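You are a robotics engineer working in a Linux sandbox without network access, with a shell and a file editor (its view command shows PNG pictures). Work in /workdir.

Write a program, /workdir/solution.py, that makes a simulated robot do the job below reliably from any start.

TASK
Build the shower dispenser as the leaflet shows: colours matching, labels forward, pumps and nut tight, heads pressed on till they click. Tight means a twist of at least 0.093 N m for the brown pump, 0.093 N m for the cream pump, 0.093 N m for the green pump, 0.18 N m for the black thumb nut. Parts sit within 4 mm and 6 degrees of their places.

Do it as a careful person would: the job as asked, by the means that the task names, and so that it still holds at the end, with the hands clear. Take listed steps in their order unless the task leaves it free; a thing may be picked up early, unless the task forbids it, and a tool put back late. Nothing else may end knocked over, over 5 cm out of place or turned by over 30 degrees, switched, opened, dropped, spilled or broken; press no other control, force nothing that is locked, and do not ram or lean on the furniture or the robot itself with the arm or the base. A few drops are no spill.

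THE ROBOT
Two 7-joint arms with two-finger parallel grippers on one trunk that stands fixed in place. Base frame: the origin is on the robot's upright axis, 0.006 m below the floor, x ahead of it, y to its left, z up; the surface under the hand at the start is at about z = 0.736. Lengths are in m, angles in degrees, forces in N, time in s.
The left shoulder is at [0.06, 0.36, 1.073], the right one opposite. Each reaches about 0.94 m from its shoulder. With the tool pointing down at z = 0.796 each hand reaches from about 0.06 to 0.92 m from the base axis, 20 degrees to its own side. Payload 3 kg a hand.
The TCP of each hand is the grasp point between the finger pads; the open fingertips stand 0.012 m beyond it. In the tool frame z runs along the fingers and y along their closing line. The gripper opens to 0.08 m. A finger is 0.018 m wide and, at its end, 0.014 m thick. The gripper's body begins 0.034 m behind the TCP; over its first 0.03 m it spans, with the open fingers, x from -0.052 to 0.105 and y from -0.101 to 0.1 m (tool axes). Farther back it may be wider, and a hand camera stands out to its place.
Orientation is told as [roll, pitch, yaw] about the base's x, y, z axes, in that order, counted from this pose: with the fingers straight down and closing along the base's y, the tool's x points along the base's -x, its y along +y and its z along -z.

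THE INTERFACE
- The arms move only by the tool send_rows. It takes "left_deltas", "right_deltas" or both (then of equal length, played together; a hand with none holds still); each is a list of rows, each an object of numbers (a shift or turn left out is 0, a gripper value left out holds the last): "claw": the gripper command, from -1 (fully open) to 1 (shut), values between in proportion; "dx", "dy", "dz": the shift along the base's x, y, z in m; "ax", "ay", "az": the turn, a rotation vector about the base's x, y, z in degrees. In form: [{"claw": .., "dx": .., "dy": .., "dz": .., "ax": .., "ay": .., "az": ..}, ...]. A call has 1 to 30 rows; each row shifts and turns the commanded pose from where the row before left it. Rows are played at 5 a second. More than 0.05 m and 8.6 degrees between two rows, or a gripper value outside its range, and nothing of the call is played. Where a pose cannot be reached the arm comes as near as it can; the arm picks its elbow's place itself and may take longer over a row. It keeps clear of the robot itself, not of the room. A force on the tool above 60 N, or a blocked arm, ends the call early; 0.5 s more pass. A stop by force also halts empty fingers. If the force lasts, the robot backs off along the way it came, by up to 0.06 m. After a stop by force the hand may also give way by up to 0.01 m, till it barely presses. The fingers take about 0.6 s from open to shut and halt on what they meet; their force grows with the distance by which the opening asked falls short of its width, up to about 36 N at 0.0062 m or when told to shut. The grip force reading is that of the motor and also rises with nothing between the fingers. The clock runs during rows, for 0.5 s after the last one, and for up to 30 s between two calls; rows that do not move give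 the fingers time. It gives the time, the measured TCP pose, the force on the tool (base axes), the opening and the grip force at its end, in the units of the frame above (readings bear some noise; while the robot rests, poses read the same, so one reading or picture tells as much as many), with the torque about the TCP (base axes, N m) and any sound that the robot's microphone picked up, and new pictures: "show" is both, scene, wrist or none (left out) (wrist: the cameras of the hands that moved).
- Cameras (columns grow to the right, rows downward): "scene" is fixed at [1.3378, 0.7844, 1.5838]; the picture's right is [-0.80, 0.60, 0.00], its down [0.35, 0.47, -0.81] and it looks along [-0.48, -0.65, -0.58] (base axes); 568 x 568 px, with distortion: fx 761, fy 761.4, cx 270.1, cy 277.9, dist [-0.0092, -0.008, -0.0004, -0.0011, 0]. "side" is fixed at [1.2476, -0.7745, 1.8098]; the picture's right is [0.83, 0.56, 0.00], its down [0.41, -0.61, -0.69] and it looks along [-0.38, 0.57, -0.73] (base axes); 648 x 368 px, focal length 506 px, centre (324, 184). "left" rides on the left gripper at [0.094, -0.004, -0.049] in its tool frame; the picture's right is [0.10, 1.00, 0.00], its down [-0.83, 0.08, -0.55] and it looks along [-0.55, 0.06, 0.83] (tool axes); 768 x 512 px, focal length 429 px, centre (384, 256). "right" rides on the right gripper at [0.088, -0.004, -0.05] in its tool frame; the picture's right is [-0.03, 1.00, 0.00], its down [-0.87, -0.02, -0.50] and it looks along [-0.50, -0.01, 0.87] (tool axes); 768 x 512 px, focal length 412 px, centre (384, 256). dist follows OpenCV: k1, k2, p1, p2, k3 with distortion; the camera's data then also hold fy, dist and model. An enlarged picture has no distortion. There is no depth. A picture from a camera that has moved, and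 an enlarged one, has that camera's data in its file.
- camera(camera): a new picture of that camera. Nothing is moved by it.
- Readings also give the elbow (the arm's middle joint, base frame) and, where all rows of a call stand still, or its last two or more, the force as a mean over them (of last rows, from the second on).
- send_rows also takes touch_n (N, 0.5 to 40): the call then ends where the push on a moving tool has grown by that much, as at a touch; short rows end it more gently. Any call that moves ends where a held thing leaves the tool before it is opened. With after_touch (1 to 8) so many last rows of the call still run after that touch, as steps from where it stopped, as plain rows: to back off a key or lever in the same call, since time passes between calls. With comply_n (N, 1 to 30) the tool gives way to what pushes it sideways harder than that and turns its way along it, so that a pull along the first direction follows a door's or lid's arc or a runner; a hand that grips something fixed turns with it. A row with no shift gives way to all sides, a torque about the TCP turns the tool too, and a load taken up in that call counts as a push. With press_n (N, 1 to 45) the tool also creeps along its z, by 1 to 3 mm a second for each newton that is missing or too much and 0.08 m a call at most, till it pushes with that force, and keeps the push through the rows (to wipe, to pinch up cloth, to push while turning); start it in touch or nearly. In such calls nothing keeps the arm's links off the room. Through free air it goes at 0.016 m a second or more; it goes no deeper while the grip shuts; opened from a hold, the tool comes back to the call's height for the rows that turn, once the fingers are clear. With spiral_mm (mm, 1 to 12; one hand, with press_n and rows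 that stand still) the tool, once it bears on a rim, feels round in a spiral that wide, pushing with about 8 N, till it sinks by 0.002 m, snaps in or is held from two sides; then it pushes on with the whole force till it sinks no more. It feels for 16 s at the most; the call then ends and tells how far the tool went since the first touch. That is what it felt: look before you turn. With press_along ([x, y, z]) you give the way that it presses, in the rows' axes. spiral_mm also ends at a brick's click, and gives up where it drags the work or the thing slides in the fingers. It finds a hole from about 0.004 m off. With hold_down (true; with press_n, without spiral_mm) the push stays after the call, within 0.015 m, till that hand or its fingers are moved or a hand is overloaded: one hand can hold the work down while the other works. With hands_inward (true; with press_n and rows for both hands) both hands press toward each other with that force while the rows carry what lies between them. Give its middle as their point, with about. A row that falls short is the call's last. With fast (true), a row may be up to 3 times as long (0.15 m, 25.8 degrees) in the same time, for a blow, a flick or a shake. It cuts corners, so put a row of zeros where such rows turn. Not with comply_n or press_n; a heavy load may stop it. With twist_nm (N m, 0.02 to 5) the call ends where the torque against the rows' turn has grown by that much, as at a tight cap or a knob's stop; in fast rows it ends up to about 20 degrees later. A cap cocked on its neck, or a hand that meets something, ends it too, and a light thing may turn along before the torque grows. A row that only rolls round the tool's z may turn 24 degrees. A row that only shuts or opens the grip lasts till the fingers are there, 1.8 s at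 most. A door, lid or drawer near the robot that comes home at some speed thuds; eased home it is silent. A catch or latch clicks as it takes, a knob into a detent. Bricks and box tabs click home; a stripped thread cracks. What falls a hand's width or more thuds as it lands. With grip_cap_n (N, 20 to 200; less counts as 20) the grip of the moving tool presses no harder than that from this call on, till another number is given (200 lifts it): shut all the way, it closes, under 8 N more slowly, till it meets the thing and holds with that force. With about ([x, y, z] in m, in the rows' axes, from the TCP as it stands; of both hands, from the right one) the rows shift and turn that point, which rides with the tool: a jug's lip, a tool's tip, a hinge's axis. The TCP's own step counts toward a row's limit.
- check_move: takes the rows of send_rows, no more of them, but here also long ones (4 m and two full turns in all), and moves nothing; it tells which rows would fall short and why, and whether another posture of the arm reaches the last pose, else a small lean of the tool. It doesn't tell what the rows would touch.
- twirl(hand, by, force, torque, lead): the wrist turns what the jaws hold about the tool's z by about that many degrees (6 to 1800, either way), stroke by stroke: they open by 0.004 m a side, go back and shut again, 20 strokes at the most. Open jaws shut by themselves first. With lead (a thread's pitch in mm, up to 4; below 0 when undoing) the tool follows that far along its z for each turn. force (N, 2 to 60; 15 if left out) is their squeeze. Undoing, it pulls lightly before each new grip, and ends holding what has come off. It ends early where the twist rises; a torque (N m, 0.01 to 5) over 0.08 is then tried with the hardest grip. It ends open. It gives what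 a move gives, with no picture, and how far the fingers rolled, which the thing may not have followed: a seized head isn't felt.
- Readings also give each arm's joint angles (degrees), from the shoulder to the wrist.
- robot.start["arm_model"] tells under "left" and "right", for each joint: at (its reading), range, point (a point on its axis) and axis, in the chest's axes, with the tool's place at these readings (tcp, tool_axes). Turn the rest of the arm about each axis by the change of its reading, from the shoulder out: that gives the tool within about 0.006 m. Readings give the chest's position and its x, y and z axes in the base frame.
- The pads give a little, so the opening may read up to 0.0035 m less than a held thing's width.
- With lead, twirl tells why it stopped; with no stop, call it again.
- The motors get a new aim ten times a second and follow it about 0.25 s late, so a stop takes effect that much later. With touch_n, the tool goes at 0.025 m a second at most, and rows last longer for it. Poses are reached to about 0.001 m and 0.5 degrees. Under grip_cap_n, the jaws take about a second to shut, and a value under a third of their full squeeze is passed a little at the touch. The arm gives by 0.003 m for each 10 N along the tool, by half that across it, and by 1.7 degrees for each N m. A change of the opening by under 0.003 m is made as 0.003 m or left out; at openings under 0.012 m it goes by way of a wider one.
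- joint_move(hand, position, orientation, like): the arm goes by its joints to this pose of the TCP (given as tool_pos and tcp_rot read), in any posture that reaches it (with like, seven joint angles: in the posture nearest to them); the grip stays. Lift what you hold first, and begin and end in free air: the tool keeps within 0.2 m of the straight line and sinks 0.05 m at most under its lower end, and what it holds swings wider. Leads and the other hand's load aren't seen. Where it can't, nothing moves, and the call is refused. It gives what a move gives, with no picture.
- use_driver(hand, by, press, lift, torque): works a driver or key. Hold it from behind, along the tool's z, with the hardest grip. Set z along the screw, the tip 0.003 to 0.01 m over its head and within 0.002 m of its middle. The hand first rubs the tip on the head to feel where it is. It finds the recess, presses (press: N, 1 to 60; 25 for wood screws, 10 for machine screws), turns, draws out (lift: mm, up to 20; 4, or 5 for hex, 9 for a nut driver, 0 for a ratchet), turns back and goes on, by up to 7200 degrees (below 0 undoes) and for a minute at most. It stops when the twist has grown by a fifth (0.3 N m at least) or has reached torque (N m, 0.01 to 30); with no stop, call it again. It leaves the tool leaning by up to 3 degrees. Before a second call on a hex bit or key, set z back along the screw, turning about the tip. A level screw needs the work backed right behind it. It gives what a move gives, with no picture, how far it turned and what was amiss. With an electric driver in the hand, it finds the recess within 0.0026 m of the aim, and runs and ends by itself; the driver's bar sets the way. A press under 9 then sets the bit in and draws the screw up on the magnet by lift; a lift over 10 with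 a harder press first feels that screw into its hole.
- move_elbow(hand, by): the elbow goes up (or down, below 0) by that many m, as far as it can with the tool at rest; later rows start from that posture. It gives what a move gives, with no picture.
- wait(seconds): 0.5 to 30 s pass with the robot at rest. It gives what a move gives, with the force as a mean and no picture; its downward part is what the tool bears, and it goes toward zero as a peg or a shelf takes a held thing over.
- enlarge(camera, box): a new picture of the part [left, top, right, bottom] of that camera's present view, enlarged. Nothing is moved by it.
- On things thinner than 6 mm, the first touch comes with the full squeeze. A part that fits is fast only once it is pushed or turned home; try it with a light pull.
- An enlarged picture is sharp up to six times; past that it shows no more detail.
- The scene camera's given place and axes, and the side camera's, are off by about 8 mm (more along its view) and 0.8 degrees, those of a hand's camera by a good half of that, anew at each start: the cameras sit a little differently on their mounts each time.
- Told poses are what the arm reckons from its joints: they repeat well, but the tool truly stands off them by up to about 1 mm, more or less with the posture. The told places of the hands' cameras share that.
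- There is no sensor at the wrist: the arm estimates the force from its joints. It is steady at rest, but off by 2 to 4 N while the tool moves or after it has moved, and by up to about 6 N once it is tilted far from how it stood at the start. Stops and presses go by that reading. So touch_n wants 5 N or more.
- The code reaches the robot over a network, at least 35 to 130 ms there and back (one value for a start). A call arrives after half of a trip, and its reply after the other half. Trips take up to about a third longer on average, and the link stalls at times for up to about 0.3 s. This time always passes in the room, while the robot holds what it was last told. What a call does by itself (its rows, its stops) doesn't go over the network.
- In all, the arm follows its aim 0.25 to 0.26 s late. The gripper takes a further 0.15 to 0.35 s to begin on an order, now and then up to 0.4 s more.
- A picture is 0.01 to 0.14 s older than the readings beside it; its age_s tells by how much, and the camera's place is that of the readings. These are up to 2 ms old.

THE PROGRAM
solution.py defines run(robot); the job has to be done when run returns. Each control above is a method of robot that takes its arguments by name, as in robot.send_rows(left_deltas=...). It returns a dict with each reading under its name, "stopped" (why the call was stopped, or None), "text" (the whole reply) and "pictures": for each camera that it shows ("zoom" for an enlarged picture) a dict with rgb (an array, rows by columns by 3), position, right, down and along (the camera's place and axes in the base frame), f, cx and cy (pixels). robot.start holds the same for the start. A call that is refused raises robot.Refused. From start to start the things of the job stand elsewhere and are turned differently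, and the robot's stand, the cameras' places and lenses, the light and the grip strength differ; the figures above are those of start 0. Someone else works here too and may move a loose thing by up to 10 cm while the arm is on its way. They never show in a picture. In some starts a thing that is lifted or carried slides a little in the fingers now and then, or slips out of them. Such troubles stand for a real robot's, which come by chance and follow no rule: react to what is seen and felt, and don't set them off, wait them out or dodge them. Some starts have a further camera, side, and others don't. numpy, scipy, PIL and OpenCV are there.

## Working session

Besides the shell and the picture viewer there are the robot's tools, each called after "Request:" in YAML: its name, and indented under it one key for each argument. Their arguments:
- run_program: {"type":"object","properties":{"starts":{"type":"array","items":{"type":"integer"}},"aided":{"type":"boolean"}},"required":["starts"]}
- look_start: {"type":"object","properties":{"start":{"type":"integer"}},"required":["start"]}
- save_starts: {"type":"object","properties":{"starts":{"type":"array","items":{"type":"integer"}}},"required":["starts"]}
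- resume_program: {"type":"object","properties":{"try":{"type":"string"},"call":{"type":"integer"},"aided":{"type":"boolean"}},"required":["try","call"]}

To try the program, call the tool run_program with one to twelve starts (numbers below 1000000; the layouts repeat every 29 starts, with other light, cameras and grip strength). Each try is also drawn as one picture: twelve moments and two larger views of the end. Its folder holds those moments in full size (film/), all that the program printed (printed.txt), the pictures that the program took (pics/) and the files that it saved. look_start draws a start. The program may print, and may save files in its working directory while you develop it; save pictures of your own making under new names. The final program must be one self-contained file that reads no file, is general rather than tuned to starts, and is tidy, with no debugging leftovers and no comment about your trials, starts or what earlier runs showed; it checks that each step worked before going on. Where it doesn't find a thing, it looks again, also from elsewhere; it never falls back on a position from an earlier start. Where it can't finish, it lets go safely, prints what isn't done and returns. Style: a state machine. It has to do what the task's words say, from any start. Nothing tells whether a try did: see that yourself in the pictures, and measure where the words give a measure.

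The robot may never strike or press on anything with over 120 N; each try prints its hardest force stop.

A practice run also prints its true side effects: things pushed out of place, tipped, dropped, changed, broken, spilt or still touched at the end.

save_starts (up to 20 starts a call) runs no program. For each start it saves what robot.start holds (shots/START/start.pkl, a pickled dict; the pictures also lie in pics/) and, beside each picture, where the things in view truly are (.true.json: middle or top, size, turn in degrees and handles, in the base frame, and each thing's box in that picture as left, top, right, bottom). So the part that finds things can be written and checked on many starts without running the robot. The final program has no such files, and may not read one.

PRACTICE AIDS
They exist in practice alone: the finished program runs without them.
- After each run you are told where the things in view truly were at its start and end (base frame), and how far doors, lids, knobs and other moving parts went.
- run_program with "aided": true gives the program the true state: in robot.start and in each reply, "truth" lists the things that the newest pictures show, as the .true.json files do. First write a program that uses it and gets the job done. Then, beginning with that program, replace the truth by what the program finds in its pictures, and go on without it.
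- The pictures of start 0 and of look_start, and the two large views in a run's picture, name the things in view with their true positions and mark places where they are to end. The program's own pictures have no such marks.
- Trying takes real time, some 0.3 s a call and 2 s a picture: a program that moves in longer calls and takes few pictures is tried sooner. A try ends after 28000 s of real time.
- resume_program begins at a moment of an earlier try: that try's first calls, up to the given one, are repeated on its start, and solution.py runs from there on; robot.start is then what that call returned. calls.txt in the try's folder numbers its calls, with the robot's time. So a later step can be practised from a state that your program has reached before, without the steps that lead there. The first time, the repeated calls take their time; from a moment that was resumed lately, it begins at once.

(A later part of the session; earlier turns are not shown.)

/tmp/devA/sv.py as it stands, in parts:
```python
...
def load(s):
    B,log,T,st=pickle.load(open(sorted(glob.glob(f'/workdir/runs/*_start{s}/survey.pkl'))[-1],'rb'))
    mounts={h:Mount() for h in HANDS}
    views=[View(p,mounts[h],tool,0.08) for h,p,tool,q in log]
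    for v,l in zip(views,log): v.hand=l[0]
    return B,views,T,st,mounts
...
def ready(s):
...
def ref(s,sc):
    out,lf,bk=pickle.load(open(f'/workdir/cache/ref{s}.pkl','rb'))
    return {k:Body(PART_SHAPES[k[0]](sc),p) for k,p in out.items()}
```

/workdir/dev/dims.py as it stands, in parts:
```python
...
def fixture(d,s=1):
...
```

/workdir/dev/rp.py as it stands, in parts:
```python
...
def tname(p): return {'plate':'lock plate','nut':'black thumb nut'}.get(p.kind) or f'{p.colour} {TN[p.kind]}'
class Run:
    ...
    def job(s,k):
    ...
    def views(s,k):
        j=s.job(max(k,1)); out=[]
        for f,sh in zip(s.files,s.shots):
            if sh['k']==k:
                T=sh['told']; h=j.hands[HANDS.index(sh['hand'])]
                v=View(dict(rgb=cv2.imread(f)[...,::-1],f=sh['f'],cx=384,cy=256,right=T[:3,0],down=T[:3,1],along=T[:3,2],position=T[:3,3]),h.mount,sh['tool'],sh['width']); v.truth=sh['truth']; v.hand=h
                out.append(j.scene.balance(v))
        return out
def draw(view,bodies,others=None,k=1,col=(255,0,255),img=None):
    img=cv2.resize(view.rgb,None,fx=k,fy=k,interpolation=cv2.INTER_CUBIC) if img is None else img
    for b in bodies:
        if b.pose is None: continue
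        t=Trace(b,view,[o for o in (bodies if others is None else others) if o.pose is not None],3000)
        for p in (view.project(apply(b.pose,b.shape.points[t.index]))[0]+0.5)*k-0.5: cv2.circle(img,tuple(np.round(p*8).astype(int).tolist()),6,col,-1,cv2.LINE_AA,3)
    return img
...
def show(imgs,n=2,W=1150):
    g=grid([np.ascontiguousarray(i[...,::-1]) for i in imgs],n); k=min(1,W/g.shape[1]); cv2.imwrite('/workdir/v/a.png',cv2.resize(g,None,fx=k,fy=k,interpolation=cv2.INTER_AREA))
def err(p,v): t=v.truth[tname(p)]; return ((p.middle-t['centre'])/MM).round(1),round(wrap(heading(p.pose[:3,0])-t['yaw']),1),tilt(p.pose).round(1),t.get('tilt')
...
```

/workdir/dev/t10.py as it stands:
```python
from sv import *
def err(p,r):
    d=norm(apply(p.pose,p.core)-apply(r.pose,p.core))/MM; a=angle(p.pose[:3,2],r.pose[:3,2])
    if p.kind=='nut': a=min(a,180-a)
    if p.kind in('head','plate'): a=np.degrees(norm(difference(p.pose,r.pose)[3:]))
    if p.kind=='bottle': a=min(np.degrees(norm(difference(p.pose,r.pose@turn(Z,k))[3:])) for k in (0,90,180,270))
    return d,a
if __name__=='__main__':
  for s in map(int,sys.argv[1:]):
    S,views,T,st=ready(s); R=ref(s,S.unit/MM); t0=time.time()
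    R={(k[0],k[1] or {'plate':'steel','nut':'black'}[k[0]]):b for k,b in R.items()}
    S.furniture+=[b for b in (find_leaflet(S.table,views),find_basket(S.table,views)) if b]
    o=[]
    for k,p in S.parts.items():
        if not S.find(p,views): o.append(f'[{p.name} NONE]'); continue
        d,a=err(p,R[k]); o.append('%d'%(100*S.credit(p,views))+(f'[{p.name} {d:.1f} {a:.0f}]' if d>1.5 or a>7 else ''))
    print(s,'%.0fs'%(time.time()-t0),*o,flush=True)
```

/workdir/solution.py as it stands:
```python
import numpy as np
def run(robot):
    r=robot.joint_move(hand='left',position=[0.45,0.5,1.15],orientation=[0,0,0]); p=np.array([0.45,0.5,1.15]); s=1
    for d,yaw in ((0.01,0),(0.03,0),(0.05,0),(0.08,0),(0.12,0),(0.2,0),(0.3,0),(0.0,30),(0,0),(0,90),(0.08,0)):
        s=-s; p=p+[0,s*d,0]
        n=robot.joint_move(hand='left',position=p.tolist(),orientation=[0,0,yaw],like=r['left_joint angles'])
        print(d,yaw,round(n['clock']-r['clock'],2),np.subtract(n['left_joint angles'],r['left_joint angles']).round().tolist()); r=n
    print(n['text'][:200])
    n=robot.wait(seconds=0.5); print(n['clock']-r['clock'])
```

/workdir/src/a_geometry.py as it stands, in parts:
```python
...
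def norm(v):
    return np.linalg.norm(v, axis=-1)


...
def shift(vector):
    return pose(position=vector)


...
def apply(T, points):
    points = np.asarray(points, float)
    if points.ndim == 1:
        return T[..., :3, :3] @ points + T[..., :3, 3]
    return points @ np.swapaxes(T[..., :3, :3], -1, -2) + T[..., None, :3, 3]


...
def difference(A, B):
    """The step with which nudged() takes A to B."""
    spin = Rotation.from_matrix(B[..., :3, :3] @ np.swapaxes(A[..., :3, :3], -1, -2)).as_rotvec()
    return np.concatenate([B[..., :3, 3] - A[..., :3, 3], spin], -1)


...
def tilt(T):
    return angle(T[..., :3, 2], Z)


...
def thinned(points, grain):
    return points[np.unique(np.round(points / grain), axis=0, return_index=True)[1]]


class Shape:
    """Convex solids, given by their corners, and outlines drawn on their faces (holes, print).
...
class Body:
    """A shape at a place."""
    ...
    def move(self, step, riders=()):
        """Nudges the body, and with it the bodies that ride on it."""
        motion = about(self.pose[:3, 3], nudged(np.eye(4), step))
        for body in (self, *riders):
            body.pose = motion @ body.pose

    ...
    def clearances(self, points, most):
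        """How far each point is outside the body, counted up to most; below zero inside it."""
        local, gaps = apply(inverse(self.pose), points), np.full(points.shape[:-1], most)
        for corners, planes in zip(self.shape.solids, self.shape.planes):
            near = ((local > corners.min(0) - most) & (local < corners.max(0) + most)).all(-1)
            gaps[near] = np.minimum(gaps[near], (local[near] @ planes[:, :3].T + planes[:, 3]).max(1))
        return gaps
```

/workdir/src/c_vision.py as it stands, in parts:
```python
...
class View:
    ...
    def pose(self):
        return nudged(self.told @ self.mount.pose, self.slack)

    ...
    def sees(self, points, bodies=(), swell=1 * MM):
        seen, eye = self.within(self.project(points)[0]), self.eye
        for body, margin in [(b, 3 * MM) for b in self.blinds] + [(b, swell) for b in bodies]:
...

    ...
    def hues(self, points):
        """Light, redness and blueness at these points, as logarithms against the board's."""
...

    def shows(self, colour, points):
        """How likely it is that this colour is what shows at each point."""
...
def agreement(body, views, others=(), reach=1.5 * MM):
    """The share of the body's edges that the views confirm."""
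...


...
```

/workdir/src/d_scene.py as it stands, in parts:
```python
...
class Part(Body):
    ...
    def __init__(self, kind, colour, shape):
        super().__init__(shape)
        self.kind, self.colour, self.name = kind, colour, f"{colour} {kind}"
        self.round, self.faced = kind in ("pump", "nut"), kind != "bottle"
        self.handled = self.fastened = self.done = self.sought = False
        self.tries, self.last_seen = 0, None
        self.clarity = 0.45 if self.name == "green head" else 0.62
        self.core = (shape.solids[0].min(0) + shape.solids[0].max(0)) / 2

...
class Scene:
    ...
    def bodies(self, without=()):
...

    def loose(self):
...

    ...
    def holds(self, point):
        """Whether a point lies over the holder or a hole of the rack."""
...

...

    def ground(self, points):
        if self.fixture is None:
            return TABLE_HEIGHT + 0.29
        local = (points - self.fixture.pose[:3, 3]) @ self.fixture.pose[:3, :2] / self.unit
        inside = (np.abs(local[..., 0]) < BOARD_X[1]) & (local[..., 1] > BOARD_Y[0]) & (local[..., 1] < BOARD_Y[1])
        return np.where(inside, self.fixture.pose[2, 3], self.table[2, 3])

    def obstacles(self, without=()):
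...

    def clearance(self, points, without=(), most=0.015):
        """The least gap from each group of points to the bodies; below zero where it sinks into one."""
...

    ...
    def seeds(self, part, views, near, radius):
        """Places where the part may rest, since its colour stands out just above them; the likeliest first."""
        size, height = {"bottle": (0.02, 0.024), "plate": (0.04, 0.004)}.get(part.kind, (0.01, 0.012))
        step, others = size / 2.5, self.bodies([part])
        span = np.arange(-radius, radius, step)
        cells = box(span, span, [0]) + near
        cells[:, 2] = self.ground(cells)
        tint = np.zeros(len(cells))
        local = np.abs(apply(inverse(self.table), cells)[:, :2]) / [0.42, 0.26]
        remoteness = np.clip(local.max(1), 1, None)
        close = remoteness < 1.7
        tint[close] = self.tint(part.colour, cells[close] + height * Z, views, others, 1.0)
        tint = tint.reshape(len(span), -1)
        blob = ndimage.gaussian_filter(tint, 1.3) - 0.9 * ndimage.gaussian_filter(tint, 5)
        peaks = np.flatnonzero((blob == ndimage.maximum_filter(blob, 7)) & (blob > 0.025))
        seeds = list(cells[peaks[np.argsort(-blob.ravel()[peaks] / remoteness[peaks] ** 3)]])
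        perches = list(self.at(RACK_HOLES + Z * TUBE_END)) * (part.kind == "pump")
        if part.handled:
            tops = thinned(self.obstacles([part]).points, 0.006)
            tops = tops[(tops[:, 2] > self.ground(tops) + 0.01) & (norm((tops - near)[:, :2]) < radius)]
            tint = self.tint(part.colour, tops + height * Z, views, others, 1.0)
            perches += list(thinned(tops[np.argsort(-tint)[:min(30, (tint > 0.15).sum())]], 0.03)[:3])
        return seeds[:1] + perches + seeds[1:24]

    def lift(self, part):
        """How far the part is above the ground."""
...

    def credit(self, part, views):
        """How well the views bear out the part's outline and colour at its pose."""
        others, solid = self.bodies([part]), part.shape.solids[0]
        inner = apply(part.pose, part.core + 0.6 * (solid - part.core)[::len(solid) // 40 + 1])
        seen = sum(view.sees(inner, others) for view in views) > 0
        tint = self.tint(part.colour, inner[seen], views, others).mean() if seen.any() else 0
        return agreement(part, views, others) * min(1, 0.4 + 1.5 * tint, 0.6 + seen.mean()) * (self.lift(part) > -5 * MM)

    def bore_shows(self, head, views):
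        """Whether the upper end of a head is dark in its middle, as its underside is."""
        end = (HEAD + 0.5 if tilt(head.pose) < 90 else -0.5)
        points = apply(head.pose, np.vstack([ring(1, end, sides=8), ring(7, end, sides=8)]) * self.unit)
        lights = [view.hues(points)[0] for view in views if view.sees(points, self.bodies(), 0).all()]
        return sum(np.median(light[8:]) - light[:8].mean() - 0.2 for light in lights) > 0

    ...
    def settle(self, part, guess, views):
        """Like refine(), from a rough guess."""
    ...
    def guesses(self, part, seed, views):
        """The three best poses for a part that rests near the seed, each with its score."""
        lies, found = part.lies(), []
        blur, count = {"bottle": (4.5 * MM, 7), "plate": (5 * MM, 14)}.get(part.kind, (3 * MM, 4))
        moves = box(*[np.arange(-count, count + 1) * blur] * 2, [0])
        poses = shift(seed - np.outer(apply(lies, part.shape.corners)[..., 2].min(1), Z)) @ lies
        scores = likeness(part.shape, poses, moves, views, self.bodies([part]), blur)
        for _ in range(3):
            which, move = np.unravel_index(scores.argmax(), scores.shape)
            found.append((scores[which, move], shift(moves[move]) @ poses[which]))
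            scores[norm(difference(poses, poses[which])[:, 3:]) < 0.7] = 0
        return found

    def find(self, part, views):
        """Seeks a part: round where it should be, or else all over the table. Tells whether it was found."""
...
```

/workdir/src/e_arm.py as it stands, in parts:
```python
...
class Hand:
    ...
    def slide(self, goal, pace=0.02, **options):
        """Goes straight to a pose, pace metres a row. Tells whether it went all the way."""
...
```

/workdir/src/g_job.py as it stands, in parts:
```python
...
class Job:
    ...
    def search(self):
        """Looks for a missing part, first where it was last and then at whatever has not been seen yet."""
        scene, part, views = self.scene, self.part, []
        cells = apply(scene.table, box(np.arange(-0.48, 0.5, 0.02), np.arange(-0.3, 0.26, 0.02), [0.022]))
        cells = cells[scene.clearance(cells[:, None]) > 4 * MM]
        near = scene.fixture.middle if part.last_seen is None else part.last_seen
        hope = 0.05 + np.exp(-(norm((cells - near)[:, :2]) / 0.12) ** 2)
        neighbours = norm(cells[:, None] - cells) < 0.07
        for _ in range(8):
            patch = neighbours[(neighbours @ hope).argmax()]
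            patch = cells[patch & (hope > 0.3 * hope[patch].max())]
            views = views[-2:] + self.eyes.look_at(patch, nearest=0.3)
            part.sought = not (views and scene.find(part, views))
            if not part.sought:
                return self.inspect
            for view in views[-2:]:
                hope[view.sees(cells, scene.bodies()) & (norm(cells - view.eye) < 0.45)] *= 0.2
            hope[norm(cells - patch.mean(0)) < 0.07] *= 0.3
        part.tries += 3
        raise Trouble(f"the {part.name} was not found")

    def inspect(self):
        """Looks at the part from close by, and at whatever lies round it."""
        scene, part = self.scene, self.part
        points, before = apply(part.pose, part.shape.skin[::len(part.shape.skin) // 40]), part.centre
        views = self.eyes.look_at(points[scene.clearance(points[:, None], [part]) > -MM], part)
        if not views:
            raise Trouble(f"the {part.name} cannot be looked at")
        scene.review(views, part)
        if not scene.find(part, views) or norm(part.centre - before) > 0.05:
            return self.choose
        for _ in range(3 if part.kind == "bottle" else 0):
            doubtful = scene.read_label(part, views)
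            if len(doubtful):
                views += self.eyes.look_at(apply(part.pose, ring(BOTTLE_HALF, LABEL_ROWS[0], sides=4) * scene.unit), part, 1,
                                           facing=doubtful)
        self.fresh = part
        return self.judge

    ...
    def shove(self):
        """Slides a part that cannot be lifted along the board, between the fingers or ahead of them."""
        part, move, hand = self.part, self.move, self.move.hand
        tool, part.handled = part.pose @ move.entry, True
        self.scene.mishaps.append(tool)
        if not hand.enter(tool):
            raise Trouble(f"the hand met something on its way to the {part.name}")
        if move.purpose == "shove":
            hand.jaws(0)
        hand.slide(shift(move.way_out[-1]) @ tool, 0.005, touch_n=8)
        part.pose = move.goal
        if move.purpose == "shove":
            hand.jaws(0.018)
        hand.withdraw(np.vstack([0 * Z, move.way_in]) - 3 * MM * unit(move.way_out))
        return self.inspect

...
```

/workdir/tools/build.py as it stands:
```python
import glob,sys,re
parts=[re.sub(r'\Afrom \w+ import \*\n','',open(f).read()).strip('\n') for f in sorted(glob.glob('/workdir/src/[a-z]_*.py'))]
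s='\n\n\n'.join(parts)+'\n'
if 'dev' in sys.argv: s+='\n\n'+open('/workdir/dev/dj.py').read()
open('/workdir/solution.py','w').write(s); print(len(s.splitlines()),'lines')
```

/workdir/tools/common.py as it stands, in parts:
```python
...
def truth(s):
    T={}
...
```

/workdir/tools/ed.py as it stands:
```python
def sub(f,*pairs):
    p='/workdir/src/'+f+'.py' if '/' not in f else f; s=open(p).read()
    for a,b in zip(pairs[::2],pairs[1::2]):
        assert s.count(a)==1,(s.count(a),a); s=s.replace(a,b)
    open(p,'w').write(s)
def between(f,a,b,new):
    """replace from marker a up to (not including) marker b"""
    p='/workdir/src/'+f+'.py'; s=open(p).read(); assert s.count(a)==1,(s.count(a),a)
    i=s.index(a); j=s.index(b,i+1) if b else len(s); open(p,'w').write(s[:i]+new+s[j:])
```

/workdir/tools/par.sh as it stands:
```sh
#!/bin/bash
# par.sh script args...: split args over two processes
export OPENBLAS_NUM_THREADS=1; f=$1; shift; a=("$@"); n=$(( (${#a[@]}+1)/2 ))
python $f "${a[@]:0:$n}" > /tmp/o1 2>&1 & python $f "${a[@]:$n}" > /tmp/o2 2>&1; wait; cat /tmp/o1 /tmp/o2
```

```bash
cd /workdir/dev; cat > t48.py <<'E'
# replay find: t48.py RUN k
from rp import *
R=Run(sys.argv[1]); k=int(sys.argv[2]); vs=R.views(k); j=R.job(k); S=j.scene; p=j.part; T=vs[-1].truth[tname(p)]; print(T['centre'],T['yaw'],p.pose is not None and p.centre)
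seeds=S.seeds(p,vs,*((S.fixture.middle,0.65) if p.pose is None else (p.centre,0.15))); print(np.array(seeds).round(3)[:8])
for v in vs: print('hues',np.round(v.hues(np.array([T['centre']])),2).ravel(),v.shows(p.colour,np.array([T['centre']])).round(2),v.wood.round(2))
ok=S.find(p,vs); print(ok and (S.credit(p,vs),err(p,vs[-1])))
show([draw(v,[p]) for v in vs[-2:]])
E
OPENBLAS_NUM_THREADS=1 python t48.py 030_start7 7
```

```text
[0.883, -0.148, 0.737] 32.0 [ 0.82755688 -0.14176857  0.73055512]
[[ 0.918 -0.132  0.721]
 [ 0.704 -0.108  0.771]
 [ 0.722 -0.169  0.771]
 [ 0.734 -0.138  0.771]
 [ 0.854 -0.196  0.73 ]]
hues [0.59 0.1  0.07] [0.97] [ 0.51  0.13 -0.24]
hues [0.75 0.07 0.12] [0.93] [ 0.5   0.16 -0.25]
(0.8316914960228206, (array([-0.2,  0.7,  0.2]), 0.1, 0.0, 0))
```

View /workdir/v/a.png

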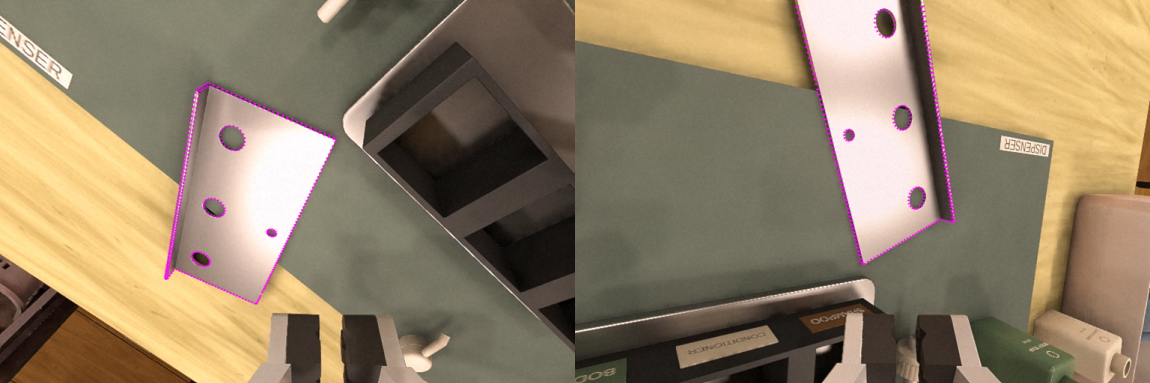

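```bash
cd /workdir/tools; cat > /tmp/e6.py <<'E'
from ed import *
between('d_scene','    def credit(self','    def bore_shows','''    def sunk(self, part, place, depth):
        """Whether a part at this place would be that deep in the furniture or in what is already built."""
        if part.kind == "bottle" and self.holds(place[:3, 3]):
            return False
        return self.clearance(apply(place, part.shape.solids[0]), [part] + self.loose()) < -depth

    def credit(self, part, views):
        """How well the views bear out the part's outline and colour at its pose."""
        if self.lift(part) < -5 * MM or self.sunk(part, part.pose, 4.5 * MM):
            return 0
        others, solid = self.bodies([part]), part.shape.solids[0]
        inner = apply(part.pose, part.core + 0.6 * (solid - part.core)[::len(solid) // 40 + 1])
        sights = np.array([view.sees(inner, others) for view in views])
        seen, lone = sights.any(0), sights.any(1).sum() < min(2, len(views))
        tint = self.tint(part.colour, inner[seen], views, others).mean() if seen.any() else 0
        return agreement(part, views, others) * min(1 - 0.25 * lone, 0.4 + 1.5 * tint, 0.6 + seen.mean())

''')
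sub('d_scene','''    def ground(self, points):
        if self.fixture is None:
            return TABLE_HEIGHT + 0.29
        local = (points - self.fixture.pose[:3, 3]) @ self.fixture.pose[:3, :2] / self.unit
        inside = (np.abs(local[..., 0]) < BOARD_X[1]) & (local[..., 1] > BOARD_Y[0]) & (local[..., 1] < BOARD_Y[1])
        return np.where(inside, self.fixture.pose[2, 3], self.table[2, 3])
''','''    def ground(self, points, overhang=0):
        """The height of the board, for points up to so many millimetres beyond its edge, or else of the table."""
        if self.fixture is None:
            return TABLE_HEIGHT + 0.29
        x, y = np.moveaxis((points - self.fixture.pose[:3, 3]) @ self.fixture.pose[:3, :2] / self.unit, -1, 0)
        inside = (np.abs(x) < BOARD_X[1] + overhang) & (y > BOARD_Y[0] - overhang) & (y < BOARD_Y[1] + overhang)
        return np.where(inside, self.fixture.pose[2, 3], self.table[2, 3])
''','cells[:, 2] = self.ground(cells)','cells[:, 2] = self.ground(cells, 45 * (part.kind == "plate"))',
'''            tops = thinned(self.obstacles([part]).points, 0.006)''','''            tops = thinned(self.obstacles([part, *self.furniture[2:]]).points, 0.006)''',
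'''            scores[norm(difference(poses, poses[which])[:, 3:]) < 0.7] = 0
        return found''','''            scores[norm(difference(poses, poses[which])[:, 3:]) < 0.7] = 0
        return [(score, place) for score, place in found if not self.sunk(part, place, 0.01)]''',
'''        close = remoteness < 1.7
''','''        close = (local < [1.6, 1.35]).all(1)
''','self.tries, self.last_seen = 0, None','self.tries, self.last_seen, self.hope = 0, None, None')
sub('g_job','''        cells = cells[scene.clearance(cells[:, None]) > 4 * MM]
        near = scene.fixture.middle if part.last_seen is None else part.last_seen
        hope = 0.05 + np.exp(-(norm((cells - near)[:, :2]) / 0.12) ** 2)
        neighbours = norm(cells[:, None] - cells) < 0.07
''','''        if part.hope is None:
            near = scene.fixture.middle if part.last_seen is None else part.last_seen
            part.hope = 0.05 + np.exp(-(norm((cells - near)[:, :2]) / 0.12) ** 2)
            part.hope *= scene.clearance(cells[:, None]) > 4 * MM
        hope, neighbours = part.hope, norm(cells[:, None] - cells) < 0.07
''','''        self.fresh = part
''','''        self.fresh, part.hope = part, None
''','''        hand.slide(shift(move.way_out[-1]) @ tool, 0.005, touch_n=8)
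        part.pose = move.goal
''','''        end = shift(move.way_out[-1]) @ tool
        hand.slide(end, 0.005, touch_n=8)
        part.pose = shift(difference(end, hand.aim)[:3]) @ move.goal
''')
E
PYTHONPATH=. python /tmp/e6.py; cd ../dev; ls; cat sv.py; grep -l 'find(' t*.py | head -20
```

```text
__pycache__
dims.py
dj.py
exp.py
harness.py
kin0.py
mv.py
rp.py
sv.py
t1.py
t10.py
t11.py
t12.py
t13.py
t14.py
t15.py
t16.py
t17.py
t18.py
t19.py
t2.py
t20.py
t21.py
t3.py
t30.py
t31.py
t32.py
t33.py
t34.py
t35.py
t36.py
t37.py
t38.py
t39.py
t4.py
t40.py
t41.py
t42.py
t43.py
t44.py
t45.py
t46.py
t47.py
t48.py
t5.py
t6.py
t7.py
t8.py
t9.py
top.py
import sys,pickle,time,os; sys.path[:0]=['/workdir/src','/workdir/tools']
from common import *
from d_scene import *
def load(s):
    B,log,T,st=pickle.load(open(sorted(glob.glob(f'/workdir/runs/*_start{s}/survey.pkl'))[-1],'rb'))
    mounts={h:Mount() for h in HANDS}
    views=[View(p,mounts[h],tool,0.08) for h,p,tool,q in log]
    for v,l in zip(views,log): v.hand=l[0]
    return B,views,T,st,mounts
def draw(view,bodies,others=None,img=None,col=(255,0,255),k=1):
    img=cv2.resize(view.rgb,None,fx=k,fy=k,interpolation=cv2.INTER_CUBIC) if img is None else img
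    for b in bodies:
        t=Trace(b,view,bodies if others is None else others,3000)
        px=view.project(apply(b.pose,b.shape.points[t.index]))[0]
        for p in np.round((px+0.5)*k-0.5).astype(int): img[p[1],p[0]]=col
    return img
def ready(s):
    B,views,T,st,mounts=load(s)
    P,sc,ms,sl=pickle.load(open(f'/workdir/cache/fix{s}.pkl','rb'))
    for h in ms: mounts[h].pose=ms[h]
    for v,k in zip(views,sl): v.slack=k
    F=Body(fixture_shape(sc),P)
    S=Scene(); S.furnish(F,sc)
    for v in views: S.balance(v)
    return S,views,T,st
def ref(s,sc):
    out,lf,bk=pickle.load(open(f'/workdir/cache/ref{s}.pkl','rb'))
    return {k:Body(PART_SHAPES[k[0]](sc),p) for k,p in out.items()}
t10.py
t18.py
t48.py
```

```bash
cd /workdir/dev; cat > t49.py <<'E'
# regression: replay all inspect/search finds of runs
from rp import *
for name in sys.argv[1:]:
    R=Run(name); n=0; cs={}; t0=time.time()
    for k,(st,d) in enumerate(R.snaps[:-1]):
        if st in('search','inspect') and k<330:
            vs=R.views(k); vs=vs[:2] if st=='inspect' else vs[-4:]; j=R.job(k); p=j.part; S=j.scene
            if not vs or tname(p) not in vs[-1].truth: continue
            ok=S.find(p,vs); n+=1; floor=vs[-1].truth[tname(p)]['centre'][2]<0.5
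            if not ok:
                if not floor: print(' ',k,st,p.name,'LOST')
                continue
            e=err(p,vs[-1]); c=S.credit(p,vs); cs.setdefault(p.kind,[]).append(c)
            if norm(e[0])>4 or c<0.55: print(' ',k,st,p.name,'%.2f'%c,e)
    print(name,n,{k:round(float(min(v)),2) for k,v in cs.items()},'%ds'%(time.time()-t0),flush=True)
E
../tools/par.sh t49.py 030_start3 030_start7 027_start0 028_start3 030_start14 030_start28 027_start2 028_start1; cat t18.py
```

```text
  10 inspect green head 0.48 (array([0.4, 0.9, 1. ]), 0.0, 0.0, 0)
  15 inspect green head 0.49 (array([-0.2,  0.9,  1. ]), 0.1, 0.0, 0)
  21 inspect green head 0.39 (array([1.1, 0.8, 1. ]), -0.5, 0.0, 0)
  32 inspect green head 0.42 (array([-0.2,  0.6,  1. ]), -0.3, 0.0, 0)
  175 inspect brown head 0.54 (array([0.3, 0.4, 1. ]), -1.3, 0.0, 0)
  189 inspect green head 0.44 (array([0.2, 0.3, 1. ]), -0.9, 0.0, 0)
030_start3 30 {'pump': 0.56, 'head': 0.39, 'bottle': 0.76, 'plate': 0.88, 'nut': 0.62} 27s
  9 inspect steel plate LOST
  12 inspect steel plate LOST
  27 inspect green head 0.50 (array([ 0.2,  0.8, -0.2]), 0.4, 0.0, 0)
  37 inspect green head 0.45 (array([-0.4, -0.3, -0.2]), 0.4, 0.0, 0)
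  165 inspect steel plate LOST
  239 inspect green head 0.53 (array([-1.2,  1.8, -0.2]), -7.1, 0.0, 0)
030_start7 41 {'plate': 0.74, 'head': 0.45, 'bottle': 0.74, 'pump': 0.64, 'nut': 0.73} 39s
  248 inspect green head 0.51 (array([0.6, 0.5, 0.6]), 0.6, 0.0, 0)
  258 inspect green head 0.50 (array([0.4, 0.1, 0.6]), 0.4, 0.0, 0)
027_start0 33 {'plate': 0.85, 'bottle': 0.67, 'pump': 0.71, 'nut': 0.68, 'head': 0.5} 26s
  17 inspect green head 0.48 (array([0.8, 0.3, 0.9]), -0.4, 0.0, 0)
  25 inspect green head 0.49 (array([ 0.3, -0.2,  0.9]), -0.5, 0.0, 0)
  31 inspect green head 0.47 (array([0.3, 0.7, 0.9]), -0.7, 0.0, 0)
  33 inspect green head 0.48 (array([0.4, 0.1, 0.9]), -0.0, 0.0, 0)
  39 inspect green head 0.54 (array([0.4, 0.8, 0.9]), -0.0, 0.0, 0)
  115 inspect cream pump 0.50 (array([1.5, 0.5, 0.2]), -75.5, 0.4, 0)
  130 inspect cream pump 0.54 (array([0.5, 0.1, 0.5]), -59.1, 0.9, 0)
  229 inspect green pump 0.44 (array([0.7, 2.1, 0.4]), 118.4, 7.7, 0)
  244 inspect green pump 0.50 (array([ 1. ,  0.2, -0.1]), -34.3, 0.1, 0)
028_start3 59 {'pump': 0.44, 'head': 0.47, 'bottle': 0.77} 61s
  66 inspect brown pump 0.49 (array([ 0. , -0.8,  0.9]), 47.0, 0.5, 0)
  165 search black nut 0.52 (array([572.3, 283.7, 739.5]), 46.1, 115.3, 90)
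  170 inspect black nut 0.50 (array([540.8, 212.7, 856. ]), -9.7, 157.3, 90)
030_start14 42 {'plate': 0.78, 'bottle': 0.7, 'pump': 0.49, 'nut': 0.5} 37s
  7 inspect steel plate LOST
030_start28 40 {'plate': 0.73, 'pump': 0.68, 'bottle': 0.72, 'nut': 0.6, 'head': 0.58} 34s
  191 inspect green head 0.50 (array([0.4, 0.3, 1. ]), 0.1, 0.0, 0)
  201 inspect green head 0.47 (array([ 0.1, -0.2,  1. ]), 0.9, 0.0, 0)
027_start2 26 {'bottle': 0.74, 'pump': 0.72, 'plate': 0.83, 'nut': 0.65, 'head': 0.47} 20s
  20 inspect cream pump LOST
  36 inspect green head 0.51 (array([0.6, 0.2, 0.2]), -0.5, 0.0, 0)
028_start1 58 {'plate': 0.83, 'pump': 0.59, 'head': 0.51, 'bottle': 0.7} 43s
from t10 import *
for s in map(int,sys.argv[1:]):
    S,views,T,st=ready(s); R=ref(s,S.unit/MM); t0=time.time()
    R={(k[0],k[1] or {'plate':'steel','nut':'black'}[k[0]]):b for k,b in R.items()}
    S.furniture+=[b for b in (find_leaflet(S.table,views),find_basket(S.table,views)) if b]
    o=[]
    for k,p in S.parts.items():
        if not S.find(p,views): o.append(f'[{p.name} NONE]'); continue
        d,a=err(p,R[k]); o.append('%d'%(100*S.credit(p,views))+(f'[{p.name} {d:.1f} {a:.0f}]' if d>1.5 or a>7 else ''))
    S.read_order(views)
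    for c in COLOURS:
        b=S.parts['bottle',c]; n=S.read_label(b,views); t=[x for x in (T.values() if isinstance(T,dict) else T) if x['name']==c+' dispenser bottle'][0]
        o.append('%s:%s/%d/%.0f'%(c[0],'F' if b.faced else '?',len(n),wrap(heading(b.pose[:3,0])-t['yaw']))+('(lying)' if tilt(b.pose)>10 else ''))
    h0=S.holder.pose; S.track(views); 
    print(s,'%.0fs'%(time.time()-t0),''.join(c[0] for c in S.order),len(S.furniture),*o,(difference(h0,S.holder.pose)*([1e3]*3+[57.3]*3)).round(1)[[0,1,5]],flush=True)
```

```bash
cd /workdir/dev; ../tools/par.sh t18.py $(seq 0 28) | grep -o '^[0-9]* \|\[[a-z][^]]*\]\|Error.*' | tr '\n' ' '; cd ..; python tools/build.py dev
```

```text
0  1  2  3  4  [green head 0.1 110] 5  6  7  [green head 0.3 9] 8  9  10  11  [green head 1.7 3] 12  13  14  15  16  [brown head NONE]     [x for x in (T.values() if isinstance(T,dict) else T) if x['name']         Error: matmul: Input operand 0 does not have enough dimensions (has 0, gufunc core with signature (n?,k),(k,m?)->(n?,m?) requires 1) 2616 lines
```

```bash
cd /workdir/dev; tail -22 /tmp/o2 | cut -c1-200
```

```text
15 18s bcg 4 74 78 86 70 73 72 78 78 71 72 50 b:F/0/-88(lying) c:?/2/-1(lying) g:F/0/0 [ 0.  0. -0.]
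16 26s bcg 4 74 75 75 67 72 76 74 84 [brown head NONE] 74 47 b:?/2/-179 c:F/0/0 g:F/0/0 [0. 0. 0.]
Traceback (most recent call last):
  File "/workdir/dev/t18.py", line 12, in <module>
    b=S.parts['bottle',c]; n=S.read_label(b,views); t=[x for x in (T.values() if isinstance(T,dict) else T) if x['name']==c+' dispenser bottle'][0]
                             ~~~~~~~~~~~~^^^^^^^^^
  File "/workdir/src/d_scene.py", line 345, in read_label
    faces, strengths = bottle.pose @ turn(Z, SQUARE), np.full(4, np.nan)
                       ~~~~~~~~~~~~^~~~~~~~~~~~~~~~~
ValueError: matmul: Input operand 0 does not have enough dimensions (has 0, gufunc core with signature (n?,k),(k,m?)->(n?,m?) requires 1)
```

```bash
cd /workdir/dev; cat > t50.py <<'E'
from t10 import *
for s in map(int,sys.argv[1:]):
    S,views,T,st=ready(s); R=ref(s,S.unit/MM)
    R={(k[0],k[1] or {'plate':'steel','nut':'black'}[k[0]]):b for k,b in R.items()}
    S.furniture+=[Body(Shape([c/MM for c in so],spacing=8,grain=5),p) for so,p in pickle.load(open(f'/workdir/cache/furn{s}.pkl','rb'))[0]]
    for k,p in S.parts.items(): p.pose=R[k].pose
    for p in S.parts.values():
        c=S.clearance(apply(p.pose,p.shape.solids[0]),S.loose())
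        if c<-1.5*MM or S.credit(p,views)<p.clarity-0.02: print(s,p.name,'clear %.1f'%(c/MM),'credit %.2f'%S.credit(p,views),tilt(p.pose).round(),[round(float(b.clearances(apply(p.pose,p.shape.solids[0]),0.015).min()/MM),1) for b in S.furniture])
E
../tools/par.sh t50.py $(seq 0 28); OPENBLAS_NUM_THREADS=1 python top.py 16 17 15
```

```text
0 green head clear -1.6 credit 0.50 2.0 [-1.6, 15.0, 15.0, 15.0]
3 green pump clear 0.2 credit 0.56 90.0 [0.2, 15.0, 15.0, 15.0]
6 green head clear -1.7 credit 0.47 2.0 [-1.7, 15.0, 15.0, 15.0]
8 green head clear -1.0 credit 0.39 1.0 [-1.0, 15.0, 15.0, 15.0]
10 green bottle clear -0.2 credit 0.57 0.0 [-0.2, 15.0, 15.0, 15.0]
11 cream pump clear 3.7 credit 0.52 88.0 [3.7, 15.0, 15.0, 15.0]
11 green head clear -2.2 credit 0.52 2.0 [-2.2, 15.0, 15.0, 15.0]
21 green head clear -1.5 credit 0.50 1.0 [-1.5, 15.0, 15.0, 15.0]
25 green head clear -1.6 credit 0.56 2.0 [-1.6, 15.0, 15.0, 15.0]
26 brown head clear 0.1 credit 0.60 3.0 [0.1, 15.0, 15.0, 15.0]
```

View /workdir/v/a.png

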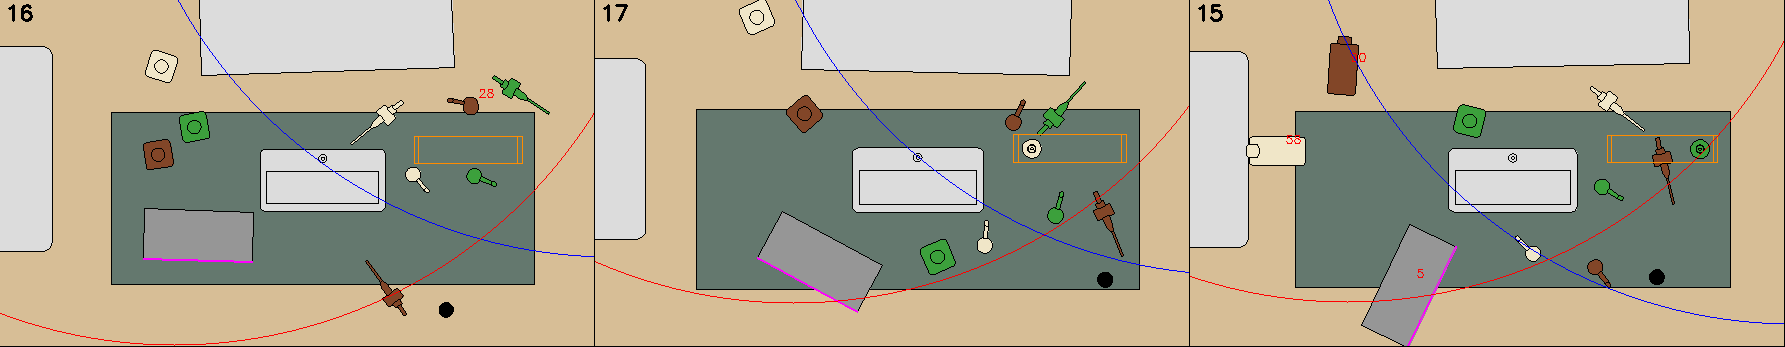

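```bash
cd /workdir/dev; cat > t51.py <<'E'
from t10 import *
for a in sys.argv[1:]:
    s,kind,col=a.split(':'); s=int(s)
    S,views,T,st=ready(s); R=ref(s,S.unit/MM)
    R={(k[0],k[1] or {'plate':'steel','nut':'black'}[k[0]]):b for k,b in R.items()}
    S.furniture+=[Body(Shape([c/MM for c in so],spacing=8,grain=5),p) for so,p in pickle.load(open(f'/workdir/cache/furn{s}.pkl','rb'))[0]]
    for k,p in S.parts.items():
        p.pose=R[k].pose
        if k==(kind,col): break
    c=p.centre; print(a,[round(float(S.credit(p,[v])),2) for v in views],S.credit(p,views)); p.pose=None
    seeds=np.array(S.seeds(p,views,S.fixture.middle,0.65)); d=norm((seeds-c)[:,:2]); print((d/MM).round())
    for sc,g in S.guesses(p,seeds[d.argmin()],views): print(round(sc,2),((apply(g,p.core)-c)/MM).round(),tilt(g).round(),[round(float(S.settle(p,g,views)[0]),2) for _ in range(4)])
E
OPENBLAS_NUM_THREADS=1 python t51.py 17:bottle:cream 17:bottle:green 16:head:brown
```

```text
17:bottle:cream [0.0, 0.0, 0.0, 0.0, 0.0, 0.0, 0.46, 0.8] 0.7213976203778867
[415. 434. 314. 230. 194. 487. 350. 518. 121. 294. 411. 401. 658.  52.
 516. 623. 630. 511.  72. 389. 354. 455. 312. 336.]
0.62 [-20.  -6. -21.] 90.0 [0.35, 0.39, 0.36, 0.35]
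0.54 [-20.  -6. -21.] 90.0 [0.34, 0.28, 0.28, 0.27]
0.45 [-20.  16. -21.] 90.0 [0.2, 0.18, 0.19, 0.16]
17:bottle:green [0.73, 0.7, 0.68, 0.64, 0.75, 0.63, 0.67, 0.61] 0.7119140476115748
[  4. 292. 204.]
0.86 [-1. -1.  0.] 0.0 [0.71, 0.71, 0.71, 0.71]
0.62 [-1. -1.  0.] 0.0 [0.71, 0.71, 0.71, 0.71]
0.42 [ -5.  17. -18.] 90.0 [0.19, 0.2, 0.0, 0.0]
16:head:brown [0.6, 0.61, 0.58, 0.66, 0.0, 0.7, 0.0, 0.41] 0.640123181348934
[683.  30. 156. 316.  54.  94.  74. 673. 662. 666. 454. 667. 661.  43.
 328.  76.  82. 442. 333. 497. 534.  46. 472. 128.]
0.54 [ -3. -23.  -2.] 90.0 [0.37, 0.37, 0.0, 0.0]
0.5 [ -3. -23.  -2.] 90.0 [0.0, 0.28, 0.27, 0.29]
0.49 [ -3. -23.  -2.] 90.0 [0.0, 0.0, 0.0, 0.34]
```

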